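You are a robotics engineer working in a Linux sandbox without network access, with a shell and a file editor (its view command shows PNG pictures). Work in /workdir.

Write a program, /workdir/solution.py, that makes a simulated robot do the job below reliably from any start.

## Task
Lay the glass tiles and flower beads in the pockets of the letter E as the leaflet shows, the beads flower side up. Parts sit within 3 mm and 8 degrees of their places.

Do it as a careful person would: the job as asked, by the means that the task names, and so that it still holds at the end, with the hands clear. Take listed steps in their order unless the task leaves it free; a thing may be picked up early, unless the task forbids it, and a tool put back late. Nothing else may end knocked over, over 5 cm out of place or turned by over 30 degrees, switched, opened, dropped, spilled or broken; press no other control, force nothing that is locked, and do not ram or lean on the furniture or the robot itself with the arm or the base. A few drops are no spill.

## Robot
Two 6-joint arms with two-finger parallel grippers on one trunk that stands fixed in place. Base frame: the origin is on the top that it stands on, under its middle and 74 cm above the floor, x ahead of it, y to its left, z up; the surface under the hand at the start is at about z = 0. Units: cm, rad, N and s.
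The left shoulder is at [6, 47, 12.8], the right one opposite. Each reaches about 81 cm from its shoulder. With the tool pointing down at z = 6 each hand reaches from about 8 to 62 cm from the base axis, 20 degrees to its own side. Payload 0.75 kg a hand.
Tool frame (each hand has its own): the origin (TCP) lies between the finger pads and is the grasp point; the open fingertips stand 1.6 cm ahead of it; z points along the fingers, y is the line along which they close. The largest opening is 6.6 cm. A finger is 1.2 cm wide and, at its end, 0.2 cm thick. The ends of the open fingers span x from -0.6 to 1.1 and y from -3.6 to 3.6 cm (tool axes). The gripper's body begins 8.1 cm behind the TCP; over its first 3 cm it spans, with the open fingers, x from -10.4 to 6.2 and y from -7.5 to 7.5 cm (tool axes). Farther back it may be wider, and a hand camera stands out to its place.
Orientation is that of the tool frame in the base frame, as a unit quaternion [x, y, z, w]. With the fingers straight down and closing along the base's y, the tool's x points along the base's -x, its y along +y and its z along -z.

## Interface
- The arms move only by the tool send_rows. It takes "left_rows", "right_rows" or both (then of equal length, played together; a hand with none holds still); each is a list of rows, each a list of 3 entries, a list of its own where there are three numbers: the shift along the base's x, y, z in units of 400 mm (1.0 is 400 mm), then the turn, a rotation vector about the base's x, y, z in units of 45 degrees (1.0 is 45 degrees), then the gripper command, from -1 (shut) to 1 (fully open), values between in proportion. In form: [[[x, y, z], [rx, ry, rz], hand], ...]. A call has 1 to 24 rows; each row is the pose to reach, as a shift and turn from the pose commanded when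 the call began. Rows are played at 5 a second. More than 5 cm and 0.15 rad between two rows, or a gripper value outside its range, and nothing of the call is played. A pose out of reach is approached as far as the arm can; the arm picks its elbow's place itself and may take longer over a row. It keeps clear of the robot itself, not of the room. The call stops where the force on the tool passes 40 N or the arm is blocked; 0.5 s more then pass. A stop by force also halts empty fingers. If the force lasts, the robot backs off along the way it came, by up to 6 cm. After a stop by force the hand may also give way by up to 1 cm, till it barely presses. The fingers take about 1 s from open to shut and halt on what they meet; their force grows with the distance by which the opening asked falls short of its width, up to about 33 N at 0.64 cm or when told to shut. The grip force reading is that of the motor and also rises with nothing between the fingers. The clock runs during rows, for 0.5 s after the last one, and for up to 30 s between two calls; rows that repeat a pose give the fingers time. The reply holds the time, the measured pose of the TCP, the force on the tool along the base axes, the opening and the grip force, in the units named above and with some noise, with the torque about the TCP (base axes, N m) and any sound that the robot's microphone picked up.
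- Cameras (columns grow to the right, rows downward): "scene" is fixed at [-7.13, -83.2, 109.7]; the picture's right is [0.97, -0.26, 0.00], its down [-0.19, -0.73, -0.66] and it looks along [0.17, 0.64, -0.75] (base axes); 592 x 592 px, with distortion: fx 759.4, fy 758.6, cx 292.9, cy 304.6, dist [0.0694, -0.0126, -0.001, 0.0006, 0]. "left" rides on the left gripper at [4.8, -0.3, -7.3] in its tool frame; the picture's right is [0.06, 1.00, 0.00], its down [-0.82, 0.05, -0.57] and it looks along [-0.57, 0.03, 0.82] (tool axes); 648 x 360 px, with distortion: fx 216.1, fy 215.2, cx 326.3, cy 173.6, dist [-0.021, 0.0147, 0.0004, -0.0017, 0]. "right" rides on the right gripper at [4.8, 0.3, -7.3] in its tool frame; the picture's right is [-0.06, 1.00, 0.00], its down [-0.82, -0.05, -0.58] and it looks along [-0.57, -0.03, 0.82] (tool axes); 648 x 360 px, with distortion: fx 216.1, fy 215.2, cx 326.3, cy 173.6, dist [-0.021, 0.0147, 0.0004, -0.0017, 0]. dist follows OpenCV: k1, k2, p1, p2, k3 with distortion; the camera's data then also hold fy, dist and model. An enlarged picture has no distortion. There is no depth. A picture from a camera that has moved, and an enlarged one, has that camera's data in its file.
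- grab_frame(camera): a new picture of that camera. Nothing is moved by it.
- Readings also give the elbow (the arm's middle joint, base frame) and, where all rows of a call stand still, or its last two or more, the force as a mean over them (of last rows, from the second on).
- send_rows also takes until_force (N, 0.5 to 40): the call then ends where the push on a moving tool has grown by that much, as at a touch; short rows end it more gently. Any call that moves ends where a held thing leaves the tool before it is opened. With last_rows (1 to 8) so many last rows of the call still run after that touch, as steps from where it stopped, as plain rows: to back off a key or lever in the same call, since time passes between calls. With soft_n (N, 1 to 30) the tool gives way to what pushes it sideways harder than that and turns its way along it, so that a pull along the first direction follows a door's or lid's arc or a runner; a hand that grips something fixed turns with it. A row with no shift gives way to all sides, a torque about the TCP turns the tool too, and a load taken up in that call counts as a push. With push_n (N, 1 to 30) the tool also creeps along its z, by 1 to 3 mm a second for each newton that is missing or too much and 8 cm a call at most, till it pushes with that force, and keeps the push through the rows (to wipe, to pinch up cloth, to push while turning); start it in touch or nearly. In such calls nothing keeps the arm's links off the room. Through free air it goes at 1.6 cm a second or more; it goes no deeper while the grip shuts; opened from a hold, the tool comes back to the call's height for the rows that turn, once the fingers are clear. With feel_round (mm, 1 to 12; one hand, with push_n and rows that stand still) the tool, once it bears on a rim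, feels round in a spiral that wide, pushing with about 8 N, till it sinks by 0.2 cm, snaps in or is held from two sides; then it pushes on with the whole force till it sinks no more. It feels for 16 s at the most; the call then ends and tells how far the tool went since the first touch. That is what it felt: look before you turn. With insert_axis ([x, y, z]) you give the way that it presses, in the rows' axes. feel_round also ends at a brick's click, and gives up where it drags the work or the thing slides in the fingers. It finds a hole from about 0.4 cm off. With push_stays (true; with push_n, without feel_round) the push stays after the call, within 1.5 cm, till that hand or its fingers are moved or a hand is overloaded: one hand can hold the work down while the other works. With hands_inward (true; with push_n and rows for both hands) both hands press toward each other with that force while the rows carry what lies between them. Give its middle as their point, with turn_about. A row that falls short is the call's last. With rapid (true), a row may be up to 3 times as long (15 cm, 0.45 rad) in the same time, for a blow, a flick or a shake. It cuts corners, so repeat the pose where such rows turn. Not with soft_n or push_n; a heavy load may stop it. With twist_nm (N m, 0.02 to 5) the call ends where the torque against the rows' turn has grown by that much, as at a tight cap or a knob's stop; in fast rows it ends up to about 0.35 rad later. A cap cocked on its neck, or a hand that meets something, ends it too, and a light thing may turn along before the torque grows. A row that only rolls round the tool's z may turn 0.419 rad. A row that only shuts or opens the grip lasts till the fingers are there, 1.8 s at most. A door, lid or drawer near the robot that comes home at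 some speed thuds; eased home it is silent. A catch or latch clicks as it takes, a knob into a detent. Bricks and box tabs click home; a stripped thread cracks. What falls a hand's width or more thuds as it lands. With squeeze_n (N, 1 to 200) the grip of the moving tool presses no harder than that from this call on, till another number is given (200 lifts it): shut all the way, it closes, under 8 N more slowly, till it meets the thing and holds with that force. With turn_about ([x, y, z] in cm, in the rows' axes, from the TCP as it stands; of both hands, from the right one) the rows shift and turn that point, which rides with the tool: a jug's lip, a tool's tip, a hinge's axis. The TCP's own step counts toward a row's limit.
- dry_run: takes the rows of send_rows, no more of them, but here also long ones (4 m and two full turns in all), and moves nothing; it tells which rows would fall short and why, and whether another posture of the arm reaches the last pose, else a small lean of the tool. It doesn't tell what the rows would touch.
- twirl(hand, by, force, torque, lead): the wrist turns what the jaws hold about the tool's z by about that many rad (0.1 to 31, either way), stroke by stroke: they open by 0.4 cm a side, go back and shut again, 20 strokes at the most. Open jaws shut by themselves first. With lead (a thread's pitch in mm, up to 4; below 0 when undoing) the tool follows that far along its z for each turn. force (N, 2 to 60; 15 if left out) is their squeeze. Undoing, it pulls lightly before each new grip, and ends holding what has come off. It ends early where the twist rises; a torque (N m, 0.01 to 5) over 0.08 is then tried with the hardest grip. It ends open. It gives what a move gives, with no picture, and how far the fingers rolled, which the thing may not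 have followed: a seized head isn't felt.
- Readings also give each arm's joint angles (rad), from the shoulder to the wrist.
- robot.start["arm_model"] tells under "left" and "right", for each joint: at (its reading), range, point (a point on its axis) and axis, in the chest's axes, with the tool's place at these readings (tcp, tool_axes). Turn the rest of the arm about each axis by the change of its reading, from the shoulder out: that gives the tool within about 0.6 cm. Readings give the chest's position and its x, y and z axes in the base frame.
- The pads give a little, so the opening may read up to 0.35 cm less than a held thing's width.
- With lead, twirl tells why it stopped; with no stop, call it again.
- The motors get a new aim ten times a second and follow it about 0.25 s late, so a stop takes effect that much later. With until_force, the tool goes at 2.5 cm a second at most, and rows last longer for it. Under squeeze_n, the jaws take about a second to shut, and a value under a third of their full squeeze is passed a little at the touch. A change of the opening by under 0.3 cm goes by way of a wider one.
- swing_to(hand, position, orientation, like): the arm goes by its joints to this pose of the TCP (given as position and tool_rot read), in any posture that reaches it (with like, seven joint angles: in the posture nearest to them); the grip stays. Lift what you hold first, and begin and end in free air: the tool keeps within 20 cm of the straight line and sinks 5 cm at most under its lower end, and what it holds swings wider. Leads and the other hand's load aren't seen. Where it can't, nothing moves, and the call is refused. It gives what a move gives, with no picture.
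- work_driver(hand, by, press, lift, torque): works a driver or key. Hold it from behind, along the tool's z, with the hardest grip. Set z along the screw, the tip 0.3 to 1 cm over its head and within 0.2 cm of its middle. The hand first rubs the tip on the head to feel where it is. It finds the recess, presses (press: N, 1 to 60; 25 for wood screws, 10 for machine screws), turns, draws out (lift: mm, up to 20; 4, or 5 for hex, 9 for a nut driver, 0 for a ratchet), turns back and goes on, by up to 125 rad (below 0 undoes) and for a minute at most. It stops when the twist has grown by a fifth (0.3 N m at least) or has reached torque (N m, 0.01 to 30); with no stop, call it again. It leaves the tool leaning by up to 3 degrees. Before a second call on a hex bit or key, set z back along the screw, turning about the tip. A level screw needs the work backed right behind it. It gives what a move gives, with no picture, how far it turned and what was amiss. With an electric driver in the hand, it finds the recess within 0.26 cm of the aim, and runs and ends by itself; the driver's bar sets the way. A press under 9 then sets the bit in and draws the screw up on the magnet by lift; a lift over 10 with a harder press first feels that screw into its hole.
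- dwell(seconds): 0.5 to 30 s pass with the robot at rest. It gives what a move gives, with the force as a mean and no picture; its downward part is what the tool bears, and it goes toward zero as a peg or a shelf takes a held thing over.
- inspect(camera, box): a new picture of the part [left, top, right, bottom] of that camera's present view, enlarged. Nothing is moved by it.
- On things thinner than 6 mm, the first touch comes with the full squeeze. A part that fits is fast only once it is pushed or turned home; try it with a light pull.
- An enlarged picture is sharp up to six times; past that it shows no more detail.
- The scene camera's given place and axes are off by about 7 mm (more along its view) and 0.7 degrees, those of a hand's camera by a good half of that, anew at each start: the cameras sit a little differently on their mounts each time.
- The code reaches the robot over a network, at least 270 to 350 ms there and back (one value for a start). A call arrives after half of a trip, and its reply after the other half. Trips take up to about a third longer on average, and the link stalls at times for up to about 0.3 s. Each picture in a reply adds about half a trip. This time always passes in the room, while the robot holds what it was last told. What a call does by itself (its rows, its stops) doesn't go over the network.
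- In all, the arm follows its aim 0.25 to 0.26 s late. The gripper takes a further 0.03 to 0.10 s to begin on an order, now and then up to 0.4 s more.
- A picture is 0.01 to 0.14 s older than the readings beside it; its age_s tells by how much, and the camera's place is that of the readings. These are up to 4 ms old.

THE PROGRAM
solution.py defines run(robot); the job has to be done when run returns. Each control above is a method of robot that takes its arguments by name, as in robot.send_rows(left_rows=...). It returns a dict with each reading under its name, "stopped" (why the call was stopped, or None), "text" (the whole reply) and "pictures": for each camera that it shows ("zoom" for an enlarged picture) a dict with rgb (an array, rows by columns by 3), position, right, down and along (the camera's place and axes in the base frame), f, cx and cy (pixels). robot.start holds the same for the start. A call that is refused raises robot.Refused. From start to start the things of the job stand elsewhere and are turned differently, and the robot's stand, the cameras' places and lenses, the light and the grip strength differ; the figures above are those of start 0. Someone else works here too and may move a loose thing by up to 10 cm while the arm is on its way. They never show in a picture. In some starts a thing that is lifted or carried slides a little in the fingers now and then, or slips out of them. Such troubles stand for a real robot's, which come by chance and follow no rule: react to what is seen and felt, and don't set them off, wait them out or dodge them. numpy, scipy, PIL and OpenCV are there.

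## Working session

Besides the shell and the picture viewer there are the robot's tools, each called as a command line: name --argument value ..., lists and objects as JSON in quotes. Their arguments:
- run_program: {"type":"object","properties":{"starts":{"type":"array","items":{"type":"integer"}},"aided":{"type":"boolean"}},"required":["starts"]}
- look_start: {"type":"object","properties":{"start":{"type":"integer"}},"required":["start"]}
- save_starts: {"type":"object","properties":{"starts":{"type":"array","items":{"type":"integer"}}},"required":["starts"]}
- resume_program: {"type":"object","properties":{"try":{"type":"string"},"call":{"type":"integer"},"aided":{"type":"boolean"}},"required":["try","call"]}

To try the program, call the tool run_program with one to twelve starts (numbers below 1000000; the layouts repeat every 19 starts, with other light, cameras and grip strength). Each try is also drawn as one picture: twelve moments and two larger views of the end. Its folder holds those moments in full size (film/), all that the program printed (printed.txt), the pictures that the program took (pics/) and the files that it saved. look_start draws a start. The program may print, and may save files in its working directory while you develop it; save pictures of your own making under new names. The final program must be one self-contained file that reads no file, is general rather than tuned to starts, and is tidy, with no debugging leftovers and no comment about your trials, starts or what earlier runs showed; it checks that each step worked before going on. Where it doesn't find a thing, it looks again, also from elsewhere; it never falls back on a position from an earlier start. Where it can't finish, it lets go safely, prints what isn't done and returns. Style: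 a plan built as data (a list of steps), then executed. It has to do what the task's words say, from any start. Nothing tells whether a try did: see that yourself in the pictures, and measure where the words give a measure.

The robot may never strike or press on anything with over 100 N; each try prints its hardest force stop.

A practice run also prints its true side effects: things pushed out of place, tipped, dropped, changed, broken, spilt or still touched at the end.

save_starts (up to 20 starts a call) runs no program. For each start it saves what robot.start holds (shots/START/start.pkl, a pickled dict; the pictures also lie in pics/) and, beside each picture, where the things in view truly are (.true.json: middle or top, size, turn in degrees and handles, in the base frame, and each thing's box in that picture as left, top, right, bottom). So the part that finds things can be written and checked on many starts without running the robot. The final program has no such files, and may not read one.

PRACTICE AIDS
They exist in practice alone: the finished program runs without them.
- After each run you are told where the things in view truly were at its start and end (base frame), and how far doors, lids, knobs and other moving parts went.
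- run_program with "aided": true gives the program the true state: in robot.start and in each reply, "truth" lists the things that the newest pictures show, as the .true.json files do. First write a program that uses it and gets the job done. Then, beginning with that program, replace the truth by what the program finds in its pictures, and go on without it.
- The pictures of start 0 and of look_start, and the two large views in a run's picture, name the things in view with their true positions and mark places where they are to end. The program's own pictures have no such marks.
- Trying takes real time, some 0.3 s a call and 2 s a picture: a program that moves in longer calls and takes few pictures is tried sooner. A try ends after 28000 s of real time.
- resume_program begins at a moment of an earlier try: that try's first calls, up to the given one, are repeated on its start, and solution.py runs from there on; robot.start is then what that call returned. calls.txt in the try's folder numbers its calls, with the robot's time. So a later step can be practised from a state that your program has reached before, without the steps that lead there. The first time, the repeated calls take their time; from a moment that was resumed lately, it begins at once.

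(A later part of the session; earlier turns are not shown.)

View /workdir/pics/v1.png

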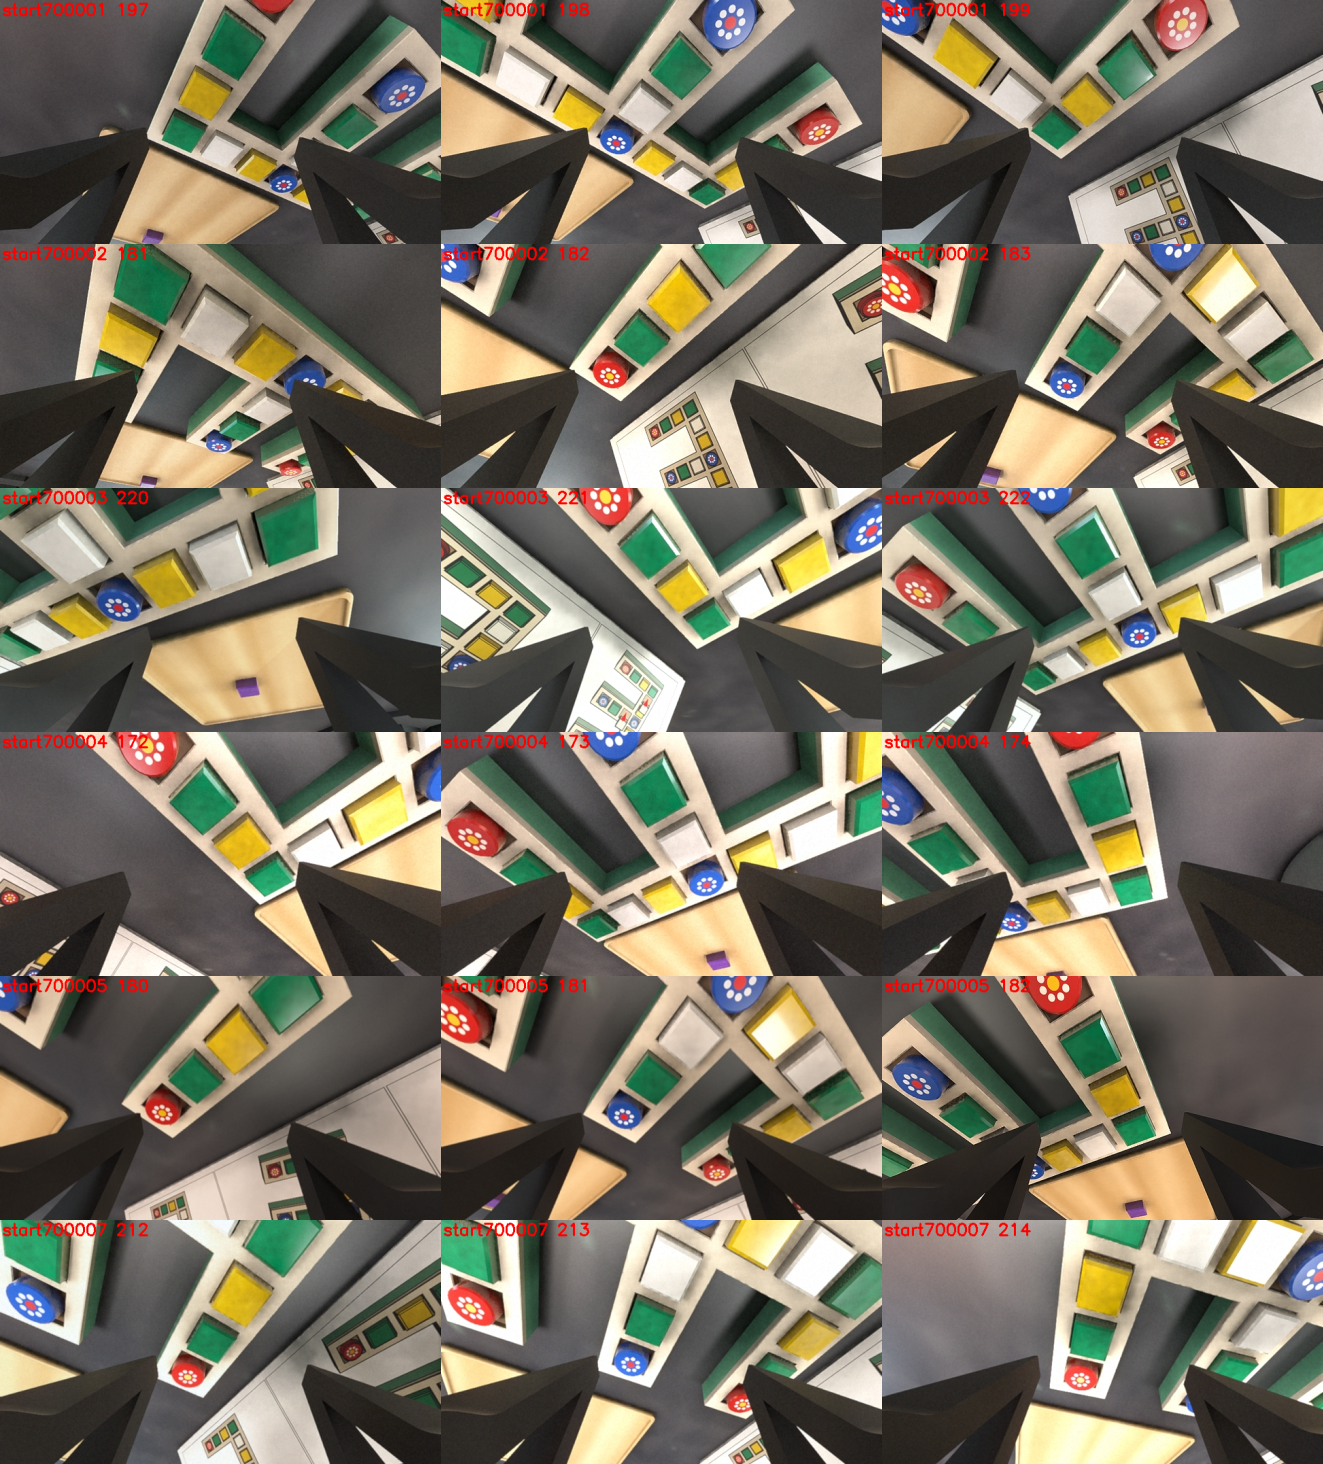

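View /workdir/pics/v.png

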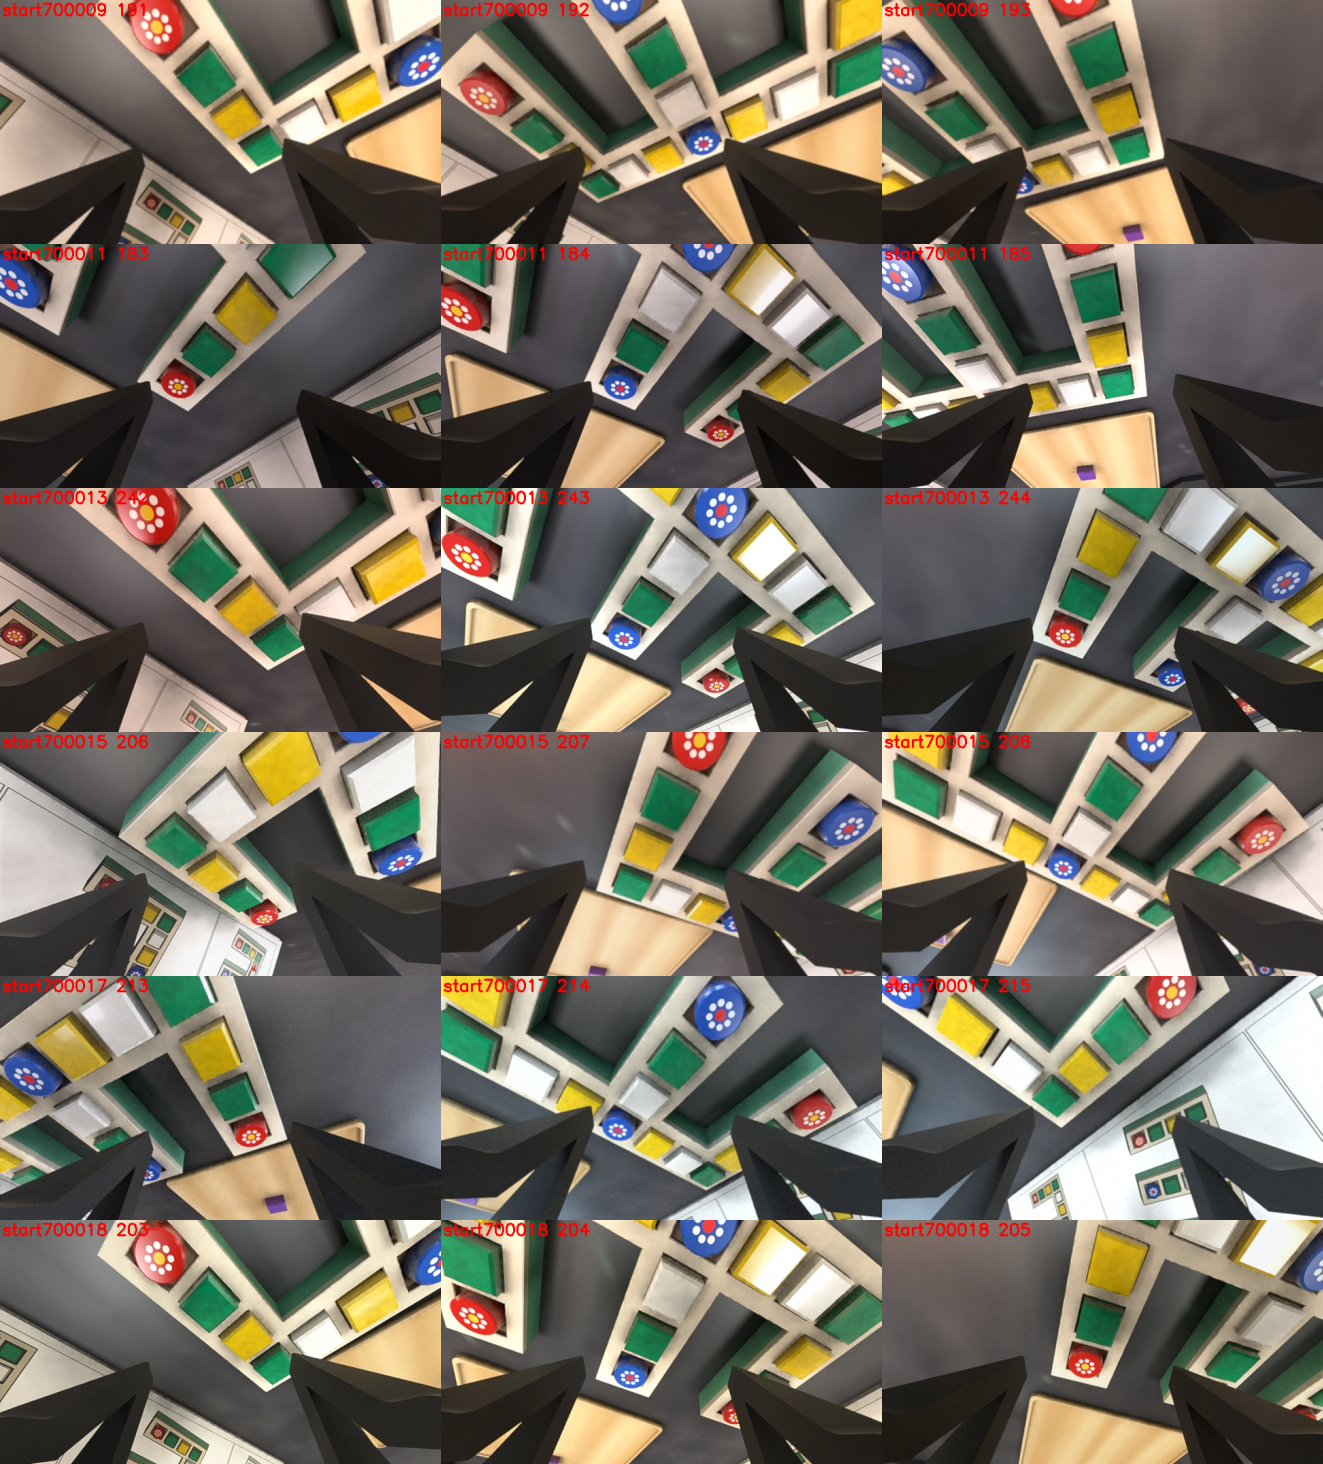

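```bash
cd /workdir && cat dev/p3b_parts.py
```

```text
# ------------------------------------------------------------------ the parts

PART_HALF, PART_HIGH = 1.1, 1.2
TRAY_HALF, TRAY_HIGH, TRAY_FLOOR = 9.3, 0.87, 0.4
HUES, HUE_BOUNDS = np.array(['red', 'yellow', 'green', 'blue', 'purple', 'red']), (24, 100, 186, 248, 338)
BEADS = ('red', 'blue')


def circle(count):
    angles = (np.arange(count) + 0.5) * 2 * np.pi / count
    return np.c_[np.cos(angles), np.sin(angles), np.zeros(count)]


class Shape:
    """A prism with bevelled edges. Its frame lies in the middle of its underside. In a pocket it shows no foot."""

    def __init__(self, outline, bevel, margin, drawing=np.zeros((0, 6)), sunk=False):
        self.sunk = self if sunk else Shape(outline, bevel, margin, drawing, True)
        self.round = len(outline) > 4
        self.period = np.pi / 4 if self.round else np.pi / 2
        shoulder, top = PART_HIGH - bevel, PART_HALF - bevel
        self.corners = np.vstack([outline * PART_HALF, outline * PART_HALF + [0, 0, PART_HIGH]])
        ring = along(outline, 0.12, margin)
        rings = [np.c_[ring[:, :3] * half + [0, 0, z], ring[:, 3:]]
                 for half, z in ((PART_HALF, shoulder if sunk else bevel), (PART_HALF, shoulder), (top, PART_HIGH))]
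        side = np.cross(ring[:, 3:], [0, 0, 1])
        slope = (side + [0, 0, 1]) / np.sqrt(2)
        up = np.tile([0, 0, 1], (len(side), 1))
        foot, middle, rim = (ring[:, :3] for ring in rings)
        self.lines = np.c_[np.vstack(rings), np.vstack([side, slope, up])]
        self.drawing = np.c_[drawing + [0, 0, PART_HIGH, 0, 0, 0], up[:1].repeat(len(drawing), 0)]
        self.skin = np.vstack([np.c_[0.3 * foot + 0.7 * middle, side], np.c_[(middle + rim) / 2, slope],
                               np.c_[rim * [0.8, 0.8, 1], up]])

    @staticmethod
    def facing(T, rows):
        """The rows of position and, last, face normal whose face is turned to the camera."""
        view = inv(T)[:3, 3] - rows[:, :3]
        return rows[(view * rows[:, -3:]).sum(1) > 0.12 * norm(view, axis=1)]

    def edges(self, T):
        return self.facing(T, self.lines)[:, :6]

    def details(self, T):
        """The edges together with those of the drawing on top."""
        return self.facing(T, np.vstack([self.lines, self.drawing]))[:, :6]

    def outline(self, T):
        """The edges that border on the background."""
        rings = self.lines.reshape(3, -1, 9)
        shown = ((inv(T)[:3, 3] - rings[..., :3]) * rings[..., 6:]).sum(-1) > 0
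        return rings[np.argmax(shown, 0), np.arange(rings.shape[1]), :6]


PETAL_RING, PLAIN_FLOWER = 0.495, 0.6
FLOWER = np.vstack([along(0.153 * circle(8) + PETAL_RING * rot_z(k * np.pi / 4)[:, 0], 1, 0) for k in range(8)]
                   + [along(0.25 * circle(12), 1, 0)])
TILE, BEAD = Shape(SQUARE, 0.135, 0.12), Shape(circle(48), 0.088, 0, FLOWER)


def shape_of(colour):
    return BEAD if colour in BEADS else TILE


def colour_names(image):
    """The colour of each pixel. Grey counts as white, and wood has no name."""
    hue, saturation, _ = cv2.split(cv2.cvtColor(np.float32(image), cv2.COLOR_RGB2HSV))
    names = HUES[np.searchsorted(HUE_BOUNDS, hue)]
    names[(14 < hue) & (hue < 41) & (saturation < 0.68)] = ''
    names[saturation < np.where((12 < hue) & (hue < 70), 0.38, 0.2)] = 'white'
    return names


def colour_of(rgb):
    """The colour of a set of pixels, judged by the most saturated: glare only bleaches."""
    rgb = rgb.astype(float) + 12
    saturation = 1 - rgb.min(1) / rgb.max(1)
    strong = np.median((rgb / rgb.max(1, keepdims=True))[saturation >= np.quantile(saturation, 0.7)], 0)
    return str(colour_names([[strong]])[0, 0])


def part_colour(pic, T, shape, hidden):
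    uv = pic.pixels(carry(T, shape.facing(T, shape.skin)[:, :3]))
    uv = uv[pic.inside(uv) & (sample(hidden, uv) == 0)]
    return colour_of(sample(cv2.blur(pic.rgb, (2, 2)), uv)) if len(uv) > 10 else ''


def outlined(pic, T, shape, hidden):
    """The share of a part's outline at which the picture differs plainly between inside and outside."""
    _, uv, normal = project_edges(pic, T, shape.outline(T))
    across = 0.12 * pic.f / norm(T[:3, 3]) * normal
    seen = pic.inside(uv) & (sample(hidden, uv) == 0)
    plain = contrast(sample(pic.log, uv - across), sample(pic.log, uv + across), False) > 0.1
    return np.sum(plain & seen) / max(seen.sum(), len(uv) / 3)


def petals(pic, T):
    """A complex number: how plainly eight petals show on a bead's top, and eight times their turn."""
    ring = circle(64)
    light = sample(pic.log, pic.pixels(carry(T, PETAL_RING * ring + [0, 0, PART_HIGH])))[:, 1]
    waves = (ring[:, 0] + 1j * ring[:, 1]) ** np.arange(4, 16)[:, None] @ light / len(ring)
    return waves[4] / (norm(waves) + 0.005)


def face_up(pic, T, shape):
    """Whether a bead shows its flower. A tile is alike on both sides."""
    return not shape.round or abs(petals(pic, T)) > PLAIN_FLOWER


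def fit_part(pic, guess, shape, spans, hidden):
    """A part's pose in the camera's frame, looked for within spans (x, y, height, turn) of a guess."""
    per_cm = pic.f / norm(guess[:3, 3])
    turning = np.array([1, 1, 1, not shape.round])
    sigma = 0.5, 0.5, 0.3, 0.015, 0.015, 1e-4 if shape.round else 0.1
    steps = max(0.09, spans[0] / 9) * np.array([1, 1, 5, 1.2])
    poses, offsets = nearby(guess, spans * turning, steps)
    scores = np.zeros(len(poses))
    for turn in np.unique(offsets[:, 3]):
        same = offsets[:, 3] == turn
        scores[same] = score_poses(pic, poses[same], shape.outline(guess @ flat(0, 0, 0, turn))[::2],
                                   max(1.5, steps[0] * per_cm), 0.4, hidden=hidden)
    fine, fits = max(1.0, 0.03 * per_cm), []
    for _ in range(3):
        best = np.argmax(scores)
        scores[np.abs((offsets - offsets[best]) / steps).max(1) < 1.5] = -1
        within = np.minimum(1.01 * steps, np.add(spans, 0.01)) * turning
        close, shifts = nearby(poses[best], within, steps / [3, 3, 3, 2])
        marks = score_poses(pic, close, shape.edges(poses[best])[::2], 1.3 * fine, 0.2, hidden=hidden)
        for height in np.unique(shifts[:, 2]):
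            start = close[np.argmax(np.where(shifts[:, 2] == height, marks, -1))]
            fits.append(fit_edges(pic, start, shape.edges, sigma, (2 * fine, 2, 2), 0.02, hidden=hidden))
    return max(fits, key=lambda fit: fit.score)


def fit_lying(pic, fit, shape, hidden):
    """A fit tried again at the heights of the table and of a tray's floor: a bevel can pass for the outline."""
    def merit(fit):
        height = (pic.pose @ fit.pose)[2, 3]
        return fit.score - 0.5 * max(0, -0.25 - height, height - TRAY_FLOOR - 0.1)
    starts = [inv(pic.pose) @ pic.grounded(fit.pose, z) for z in (-0.1, TRAY_FLOOR)]
    return max([fit] + [fit_part(pic, start, shape, (0.2, 0.2, 0, 0), hidden) for start in starts], key=merit)


def fit_held(pic, seen, shape, hidden):
    """The pose of a part that may have slid or swung between the fingers since it was last seen."""
    fine, starts = max(1.0, 0.03 * pic.f / norm(seen[:3, 3])), []
    pinch = shift(z=0.9)
    slides = np.array([shift(x, 0, z) for x, z in grid(*2 * [np.arange(-0.64, 0.65, 0.08)])])
    for swing in np.radians(np.arange(-6, 7) * (7 if shape.round else 4)):
        swung = seen @ pinch @ pose(rot_y(swing)) @ inv(pinch)
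        scores = score_poses(pic, swung @ slides, shape.details(swung)[::2], 1.6 * fine, 0.2, hidden=hidden)
        starts.append((scores.max() - 0.1 * abs(swing), swung @ slides[np.argmax(scores)]))
    ranges = (3 * fine, 2 * fine, 2, 2)
    fits = [fit_edges(pic, start, shape.details, (0.3, 0.1, 0.3, 0.01, 0.1, 0.05), ranges, 0.02, hidden=hidden)
            for _, start in sorted(starts, key=lambda pair: -pair[0])[:5]]
    fits = [fit for fit in fits if norm(((fit.pose - seen) @ pinch)[:3, 3]) < 0.8]
    unmoved = fit_edges(pic, seen, shape.details, (0.1, 0.05, 0.1, 0.01, 0.03, 0.03), ranges, 0.02, hidden=hidden)
    return max(fits + [unmoved], key=lambda fit: fit.score + 0.07 * (fit is unmoved))


def fit_seated(pic, seat, shape, hidden):
    """The fit of a part that lies flat in a pocket, and by how much it beats that of one which rests on the rim."""
    fine, model, turning = max(1.0, 0.03 * pic.f / norm(seat[:3, 3])), shape.sunk.edges, not shape.round
    sigma, tilted = (0.1, 0.1, 0.03, 0.005, 0.005, 0.05 if turning else 1e-4), []
    for angle in np.arange(8) * np.pi / 4:
        guess = seat @ twist([0, 0, PART_HIGH + POCKET_DEPTH / 2, *0.23 * rot_z(angle)[0]]) @ shift(z=-PART_HIGH)
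        poses = nearby(guess, (0.5, 0.5, 0, 0.13 * turning), (0.06, 0.06, 1, 0.06))[0]
        tilted.append(poses[np.argmax(score_poses(pic, poses, model(guess), 1.3 * fine, 0.2, hidden=hidden))])
    lying = nearby(seat, (0.08, 0.08, 0, 0.05 * turning), (0.07, 0.07, 1, 0.04))[0]
    lying, tilted = (max((fit_edges(pic, start, model, sigma, (2, 2, 2), 0.02, hidden=hidden) for start in starts),
                         key=lambda fit: fit.score) for starts in (lying, tilted))
    return lying, lying.score - tilted.score


def judge_seat(pic, seat, colour):
    """Whether a picture shows the right part flat in its seat, with any flower up. None if it does not tell."""
    shape, hidden = shape_of(colour), pic.mask(pic.fingers, 2)
    uv = pic.pixels(carry(seat, shape.corners))
    if not pic.inside(uv).all() or np.mean(sample(hidden, uv)) > 0.3:
        return None
    fit, lead = fit_seated(pic, seat, shape, hidden)
    log('SEATED?', colour, fit.score, lead, part_colour(pic, fit.pose, shape, hidden), fit.share, deg(inv(seat) @ fit.pose), abs(petals(pic, fit.pose)))  # DEV
    if (lead < -0.03 or fit.score < 0.45 or part_colour(pic, fit.pose, shape, hidden) != colour
            or not face_up(pic, fit.pose, shape)):
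        return False
    centred = np.abs(untwist(inv(seat) @ fit.pose) / [0.17, 0.17, 1, 1, 1, 0.12]).max() < 1
    return True if lead > 0.02 and fit.share > 0.6 and centred else None


def fit_anyhow(pic, middle, shape, hidden):
    """Likely poses in the camera's frame of a part that lies near a line of sight, at any height and tilt."""
    per_cm, starts = pic.f / norm(middle[:3, 3]), []
    places = nearby(middle, (0.91, 0.91, 1.81, 0), (0.15, 0.15, 0.45, 1))[0]
    for tilt in np.radians([0, 14, 30, 60, 90]):
        for turn in np.arange(0, 2 * np.pi if tilt else shape.period, np.radians(30 if shape.round else 15)):
            attitude = pose(rot_z(turn) @ rot_y(tilt)) @ shift(z=-PART_HIGH / 2)
            camera = inv(middle @ attitude)[:3, 3]
            if camera[2] > 0.3 * norm(camera):
                edges = shape.edges(middle @ attitude)[::3]
                scores = score_poses(pic, places @ attitude, edges, 0.1 * per_cm, 0.3, hidden=hidden)
                starts.append((scores.max() - 0.03 * tilt, places[np.argmax(scores)] @ attitude))
    ranges = [max(2, reach * per_cm) for reach in (0.2, 0.14, 0.1, 0.06, 0, 0)]
    sigma = 0.5, 0.5, 0.5, 0.15, 0.15, 1e-4 if shape.round else 0.15
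    return [fit_edges(pic, start, shape.edges, sigma, ranges, 0.02, hidden=hidden)
            for _, start in sorted(starts, key=lambda pair: -pair[0])[:24]]


# ------------------------------------------------------------------ searching the table

class Overview:
    """A picture laid out on a level plane over the table, with the cells that it shows clearly."""

    def __init__(self, pic, z, cell, hidden):
        xs, ys = np.arange(-16, 72, cell), np.arange(-64, 64, cell)
        self.cell, self.points = cell, grid(xs, ys, [z]).reshape(len(xs), len(ys), 3)
        local = carry(inv(pic.pose), self.points)
        uv, distance = pic.pixels(local), norm(local, axis=-1)
        self.seen = (pic.inside(uv) & (local[..., 2] > 1) & (sample(hidden, uv) == 0)
                     & (pic.pose[2, 3] - z > 0.36 * distance) & (pic.f > 4 * distance))
        self.soft = sample(pic.soft, uv)

    def disc(self, radius):
        return cv2.getStructuringElement(cv2.MORPH_ELLIPSE, (2 * round(radius / self.cell) + 1,) * 2)

    def shows(self, xy, radius):
        return bool(self.seen[norm(self.points[..., :2] - xy[:2], axis=-1) < radius].all())

    def spots(self):
        """Places and colours of the part-sized patches that differ from the ground all round them."""
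        log = np.log(cv2.blur(self.soft, (round(1.0 / self.cell),) * 2))
        solid = cv2.erode(self.seen.astype(np.uint8), self.disc(0.6)) > 0
        light = log.mean(-1)
        tint, steps = log - light[..., None], []
        light += 0.2 * (log.min(-1) > np.log(262))      # what is overexposed is brighter than it reads
        for step in np.round(circle(16)[:, :2] * 2.6 / self.cell).astype(int):
            beside = [np.roll(layer, step, (0, 1)) for layer in (tint, light, solid)]
            change = norm(tint - beside[0], axis=-1) + 0.5 * np.maximum(light - beside[1], 0)
            steps.append(np.where(beside[2], change, np.inf))
        steps = np.sort(steps, 0)
        in_view = np.isfinite(steps).sum(0) * solid
        standing_out = np.select([in_view > 9, in_view > 6], [steps[2], steps[0] - 0.05])
        count, labels = cv2.connectedComponents((standing_out > 0.16).astype(np.uint8))
        found = []
        for label in range(1, count):
            strength = standing_out[labels == label].max()
            patch = (labels == label) & (standing_out > 0.5 * strength)
            middle, area = self.points[patch].mean(0), patch.sum() * self.cell ** 2
            near = self.soft[self.seen & (norm(self.points - middle, axis=-1) < 1.1)] - 15
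            colour = colour_of(near) if area > 1.2 and len(near) else ''
            if colour and (colour != 'white' or (strength > 0.2 and 2.2 < area < 8 and np.median(near) > 90)):
                found.append((middle[:2], colour))
        return found

    def patches(self, colour, near):
        """The likeliest places for a part of a known colour near a point, whatever it lies on."""
        match = (colour_names(self.soft) == colour) & self.seen & (self.soft.max(-1) > 30)
        if colour == 'white' and match.any():
            pale = self.soft.min(-1)
            bright = pale > max(120, 0.66 * np.quantile(pale[self.seen], 0.995))
            match = cv2.morphologyEx(np.uint8(match & bright), cv2.MORPH_OPEN, self.disc(0.8))
        inner, outer = (cv2.filter2D(np.float32(match), -1, disc / disc.sum()) for disc in map(self.disc, (0.9, 2.4)))
        likely = np.where(inner > 0.4, 2 + inner - 0.7 * outer - 0.02 * norm(self.points - near, axis=-1), 0)
        found = []
        while likely.max() > 0 and len(found) < 3:
            found.append(self.points[np.unravel_index(np.argmax(likely), likely.shape)])
            likely[norm(self.points - found[-1], axis=-1) < 2.2] = 0
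        return found

    def tray_beside(self, xy):
        """The pose of a wooden tray that stands beside a place, fitted by its nearest corner, or None."""
        red, _, blue = np.log(self.soft[self.seen]).T
        wood = 2.5 * red - 1.5 * blue
        offsets = self.points[self.seen] - [*xy, 0]
        near = np.abs(norm(offsets[:, :2], axis=1) - 4.2) < 2.6
        votes = np.tanh((wood[near] - np.quantile(wood, 0.15) - 0.95) / 0.2)
        bins, found = np.arange(-7, 7.01, self.cell), []
        for yaw in np.radians(np.arange(0, 360, 3)):
            x, y, _ = (offsets[near] @ rot_z(yaw)).T
            area = np.histogram2d(x, y, (bins, bins), weights=votes)[0].cumsum(0).cumsum(1)
            corner = bins[1:][list(np.unravel_index(np.argmax(area), area.shape))]
            found.append((area.max(), corner.min(), flat(*xy, 0, yaw) @ shift(*corner - TRAY_HALF)))
        area, depth, tray = max(found, key=lambda match: match[0])
        return tray if area * self.cell ** 2 > 6 and depth < 0 and np.mean(votes < -0.9) > 0.3 else None

    def plain(self, xy):
        """Whether the ground round a place is in view and all of one kind."""
        near = norm(self.points[..., :2] - xy, axis=-1) < 3.0
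        log = np.log(cv2.blur(self.soft, (3, 3))[near])
        return bool(self.seen[near].all() and np.ptp(log - log.mean(1, keepdims=True), axis=0).max() < 0.12)


def letter_guesses(pic, hidden):
    """The likeliest poses of the letter in a picture, at any place and turn."""
    view = Overview(pic, LETTER_TOP, 0.3, hidden)
    pale, seen = np.log(view.soft[..., 2]), view.seen.astype(np.float32)
    detail = [cv2.GaussianBlur(pale * seen, (0, 0), size) / (cv2.GaussianBlur(seen, (0, 0), size) + 1e-6)
              for size in (1, 5)]
    image = (np.tanh((detail[0] - detail[1]) / 0.2) * seen).astype(np.float32)
    guesses = []
    for yaw in np.radians(np.arange(0, 360, 4)):
        drawing = np.zeros((95, 95), np.float32)
        for corners, shade in [(OUTLINE, 1)] + [(pocket_at(p) + POCKET_HALF * SQUARE, 0.3) for p in POCKETS]:
            cells = (corners @ rot_z(yaw).T)[:, 1::-1] / view.cell + 47
            cv2.fillPoly(drawing, [np.round(16 * cells).astype(np.int32)], shade, shift=4)
        match = cv2.filter2D(image, -1, cv2.GaussianBlur(drawing, (0, 0), 1) - cv2.GaussianBlur(drawing, (0, 0), 5))
        best = np.unravel_index(np.argmax(match), match.shape)
        guesses.append((match[best], flat(*view.points[best], yaw)))
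    chosen = []
    for _, guess in sorted(guesses, key=lambda pair: -pair[0]):
        if all(np.abs(untwist(inv(guess) @ other) * [1, 1, 1, 9, 9, 9]).max() > 1.5 for other in chosen):
            chosen.append(guess)
    return chosen[:4]
```

```bash
cd /workdir && cat > dev/t_rel.py <<'E'
import sys,glob,re,numpy as np
num=lambda s:[float(x) for x in re.findall(r'-?\d+\.?\d*',s)]
rows=[];low=[]
for d in sorted(sum([glob.glob(f'/workdir/runs/{a}*') for a in sys.argv[1:]],[])):
    L=open(d+'/log.txt').read().splitlines(); gh=None; name=''
    for i,l in enumerate(L):
        if '=====' in l: name=l.split('=====')[1]
        if 'grip height' in l: gh=num(l.split('grip height')[1])
        if ' drop ' in l: pol=num(l.split(')')[1])
        if 'MISS' in l and i>3 and 'touch' in L[i-3]:
            low.append(num(L[i-1].split('letter')[1])[2:])
        if 'gripmove' in l and 'gripmove 0.00' not in l and ('MISS' in L[i-1] or 'MISS' in L[i-2]) and 'letter' in L[i+2]:
            extra='MISS' not in L[i-1]
            m=num((L[i-2] if extra else L[i-1]).split('MISS')[1]); g=num(l.split('gripmove')[1]); s=num(L[i+1].split('step')[1]); le=num(L[i+2].split('letter')[1])
            rows.append((d.split('/')[-1],l.split()[1],'bead' in name,extra,gh[2],gh[4],pol[0],m[2],g[2],g[3],g[4],s[2],np.hypot(le[2],le[3]),le[7],g[0]))
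A=np.array([r[2:] for r in rows],float)
print(len(A),'release shift mm q50,q90,q97,max',np.quantile(A[:,10],[.5,.9,.97,1]).round(1))
low=np.array(low);print(len(low),'lowering shift',np.quantile(np.hypot(low[:,0],low[:,1]),[.5,.9,.97,1]).round(1))
print('bead extra gh lean out missz gx gy gz stepz shift turn opening')
for r in sorted(rows,key=lambda r:-r[12])[:30]: print(r[0],r[1],np.round(np.array(r[2:],float),1))
for lo,hi in ((-9,-6.8),(-6.8,-6.2),(-6.2,-5.7),(-5.7,-5.3),(-5.3,-3)):
    k=(A[:,2]>lo)&(A[:,2]<=hi); print('gh',lo,hi,k.sum(),np.quantile(A[k,10],[.5,.9,1]).round(1),np.mean(A[k,10]>3).round(2))
for lo,hi in ((-30,-8),(-8,-5),(-5,-3),(-3,-1),(-1,10)):
    k=(A[:,9]>lo)&(A[:,9]<=hi); print('stepz',lo,hi,k.sum(),np.quantile(A[k,10],[.5,.9,1]).round(1),np.mean(A[k,10]>3).round(2))
for e in (0,1):
    k=A[:,1]==e; print('extra',e,k.sum(),np.quantile(A[k,10],[.5,.9,1]).round(1),np.mean(A[k,10]>3).round(2))
E
python3 dev/t_rel.py 041 042 043
```

```text
578 release shift mm q50,q90,q97,max [0.6 1.7 3.6 7.9]
647 lowering shift [0.4 1.  1.3 2.5]
bead extra gh lean out missz gx gy gz stepz shift turn opening
042_start500010 p116 [ 1.   1.  -5.7 -0.2 45.8  1.3  0.5 -0.2  0.1  1.1  7.9 -0.2  3.7]
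043_start600013 p109 [ 1.   0.  -5.3 -0.3 51.6  0.1  2.1  0.7  0.   0.5  7.8  0.1  3.7]
042_start500050 p93 [ 0.   0.  -6.4 31.5 42.7  0.6 -0.7  1.1 -3.6  0.6  7.5  0.2  3.7]
042_start500030 p115 [ 1.   0.  -5.6 -0.1 46.8 -0.1  0.3  0.1 -0.   1.2  6.3  0.5  3.7]
043_start600041 p149 [  1.    0.   -5.3  -0.6  55.7  -0.1  -1.5   0.6   0.6 -10.8   6.2   1.1
   3.7]
043_start600009 p122 [ 1.   0.  -5.4  0.  40.2 -0.3  0.7  0.8 -0.4  1.4  6.2  0.2  3.7]
042_start500007 p156 [ 1.   0.  -4.7  0.2 53.3  0.2 -2.2 -2.2 -0.3 -2.6  5.4 -1.3  3.7]
042_start500007 p54 [ 0.   0.  -6.3 11.8 58.8  0.2 -2.3 -2.1 -0.1 -1.8  5.3 -0.2  3.7]
043_start600015 p21 [ 0.   0.  -5.5  0.2 52.8  0.1 -2.5  2.2 -0.1 -3.6  5.1  0.3  3.7]
043_start400009 p182 [ 1.   0.  -5.6 -0.2 49.3 -0.6 -2.6  0.9  0.2 -3.5  4.9  0.7  3.7]
043_start600011 p64 [ 0.   1.  -5.   0.3 53.8  3.  -2.1 -3.1  0.3 -3.5  4.6 -0.4  3.7]
042_start500010 p19 [  0.    0.   -6.1 -11.9  49.7   0.3  -2.9   1.9   0.1  -0.5   4.6   0.2
   3.7]
042_start500007 p147 [ 1.   1.  -5.6 27.2 63.7  1.1 -3.5  0.5 -0.9 -8.7  4.4 -1.1  3.7]
041_start500031 p131 [  1.    0.   -5.8  10.9  60.2  -0.1   0.7   0.2   2.3 -11.8   4.1   1.5
   3.7]
041_start500014 p22 [ 0.   1.  -6.3 11.8 56.4  1.7 -2.8  1.6 -0.2 -1.1  3.9  0.2  3.7]
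043_start600009 p103 [ 0.   0.  -6.6 -0.2 38.7  0.7 -1.   0.3 -2.2 -0.   3.9 -0.1  3.7]
041_start500011 p50 [ 0.   1.  -3.5 -0.4 41.6  1.6 -3.  -1.2 -0.1  1.1  3.8 -0.1  3.7]
041_start400009 p180 [ 1.   0.  -5.6  0.1 55.7 -0.3 -3.7  2.1  0.3 -8.6  3.6  1.1  3.7]
043_start600003 p33 [ 0.   0.  -5.7 12.7 59.3  0.8  3.6  2.8  0.2  4.1  3.5  1.2  3.7]
042_start500033 p63 [ 0.   0.  -6.3  0.  53.9  0.4 -1.5 -1.6 -1.1 -1.5  3.5 -0.   3.7]
042_start500082 p87 [ 0.   0.  -5.6 31.5 63.9  0.2  1.7 -1.6 -1.1 -9.1  3.3 -0.1  3.7]
043_start600022 p52 [ 0.   1.  -6.4 11.6 56.3  1.2  0.2 -0.1 -0.  -6.1  3.2 -0.9  3.7]
042_start500003 p145 [ 1.   1.  -5.2 11.2 57.2  1.3 -1.4 -0.7  0.3 -6.8  3.1  0.4  3.7]
041_start500044 p52 [ 0.   0.  -6.1  0.4 55.9 -0.4 -0.1 -0.8  1.1 -2.4  3.  -2.1  3.7]
043_start600007 p60 [ 0.   0.  -5.4  0.6 36.2  0.1  0.6 -0.7 -0.6  0.7  3.  -0.1  3.7]
041_start500014 p53 [ 0.   0.  -5.7  0.4 54.3 -0.1  3.3  1.5  0.4 -1.1  2.9 -0.   3.7]
043_start600041 p207 [ 0.   0.  -5.4 12.2 58.4  0.9  2.  -1.2  0.1 -5.5  2.9 -1.8  3.7]
041_start500015 p163 [  0.    1.   -6.  -12.3  46.2   2.3  -0.4  -1.   -0.    0.9   2.7  -0.8
   3.7]
042_start500044 p139 [ 1.   0.  -5.8 -1.5 54.2  0.1  1.3 -0.2  0.3  1.9  2.7 -0.3  3.7]
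043_start400009 p131 [ 0.   0.  -5.9 12.4 59.8  0.9 -2.4  1.3  0.6 -2.9  2.7 -0.4  3.7]
gh -9 -6.8 127 [0.5 1.1 2.3] 0.0
gh -6.8 -6.2 149 [0.5 1.7 7.5] 0.04
gh -6.2 -5.7 134 [0.6 1.7 4.6] 0.02
gh -5.7 -5.3 86 [0.8 3.1 7.9] 0.1
gh -5.3 -3 71 [0.7 2.4 7.8] 0.08
stepz -30 -8 42 [0.6 3.2 6.2] 0.12
stepz -8 -5 74 [0.6 1.6 3.2] 0.03
stepz -5 -3 86 [0.6 1.8 5.1] 0.03
stepz -3 -1 118 [0.6 1.5 5.4] 0.04
stepz -1 10 258 [0.5 1.6 7.9] 0.03
extra 0 400 [0.6 1.8 7.8] 0.04
extra 1 178 [0.6 1.7 7.9] 0.04
```

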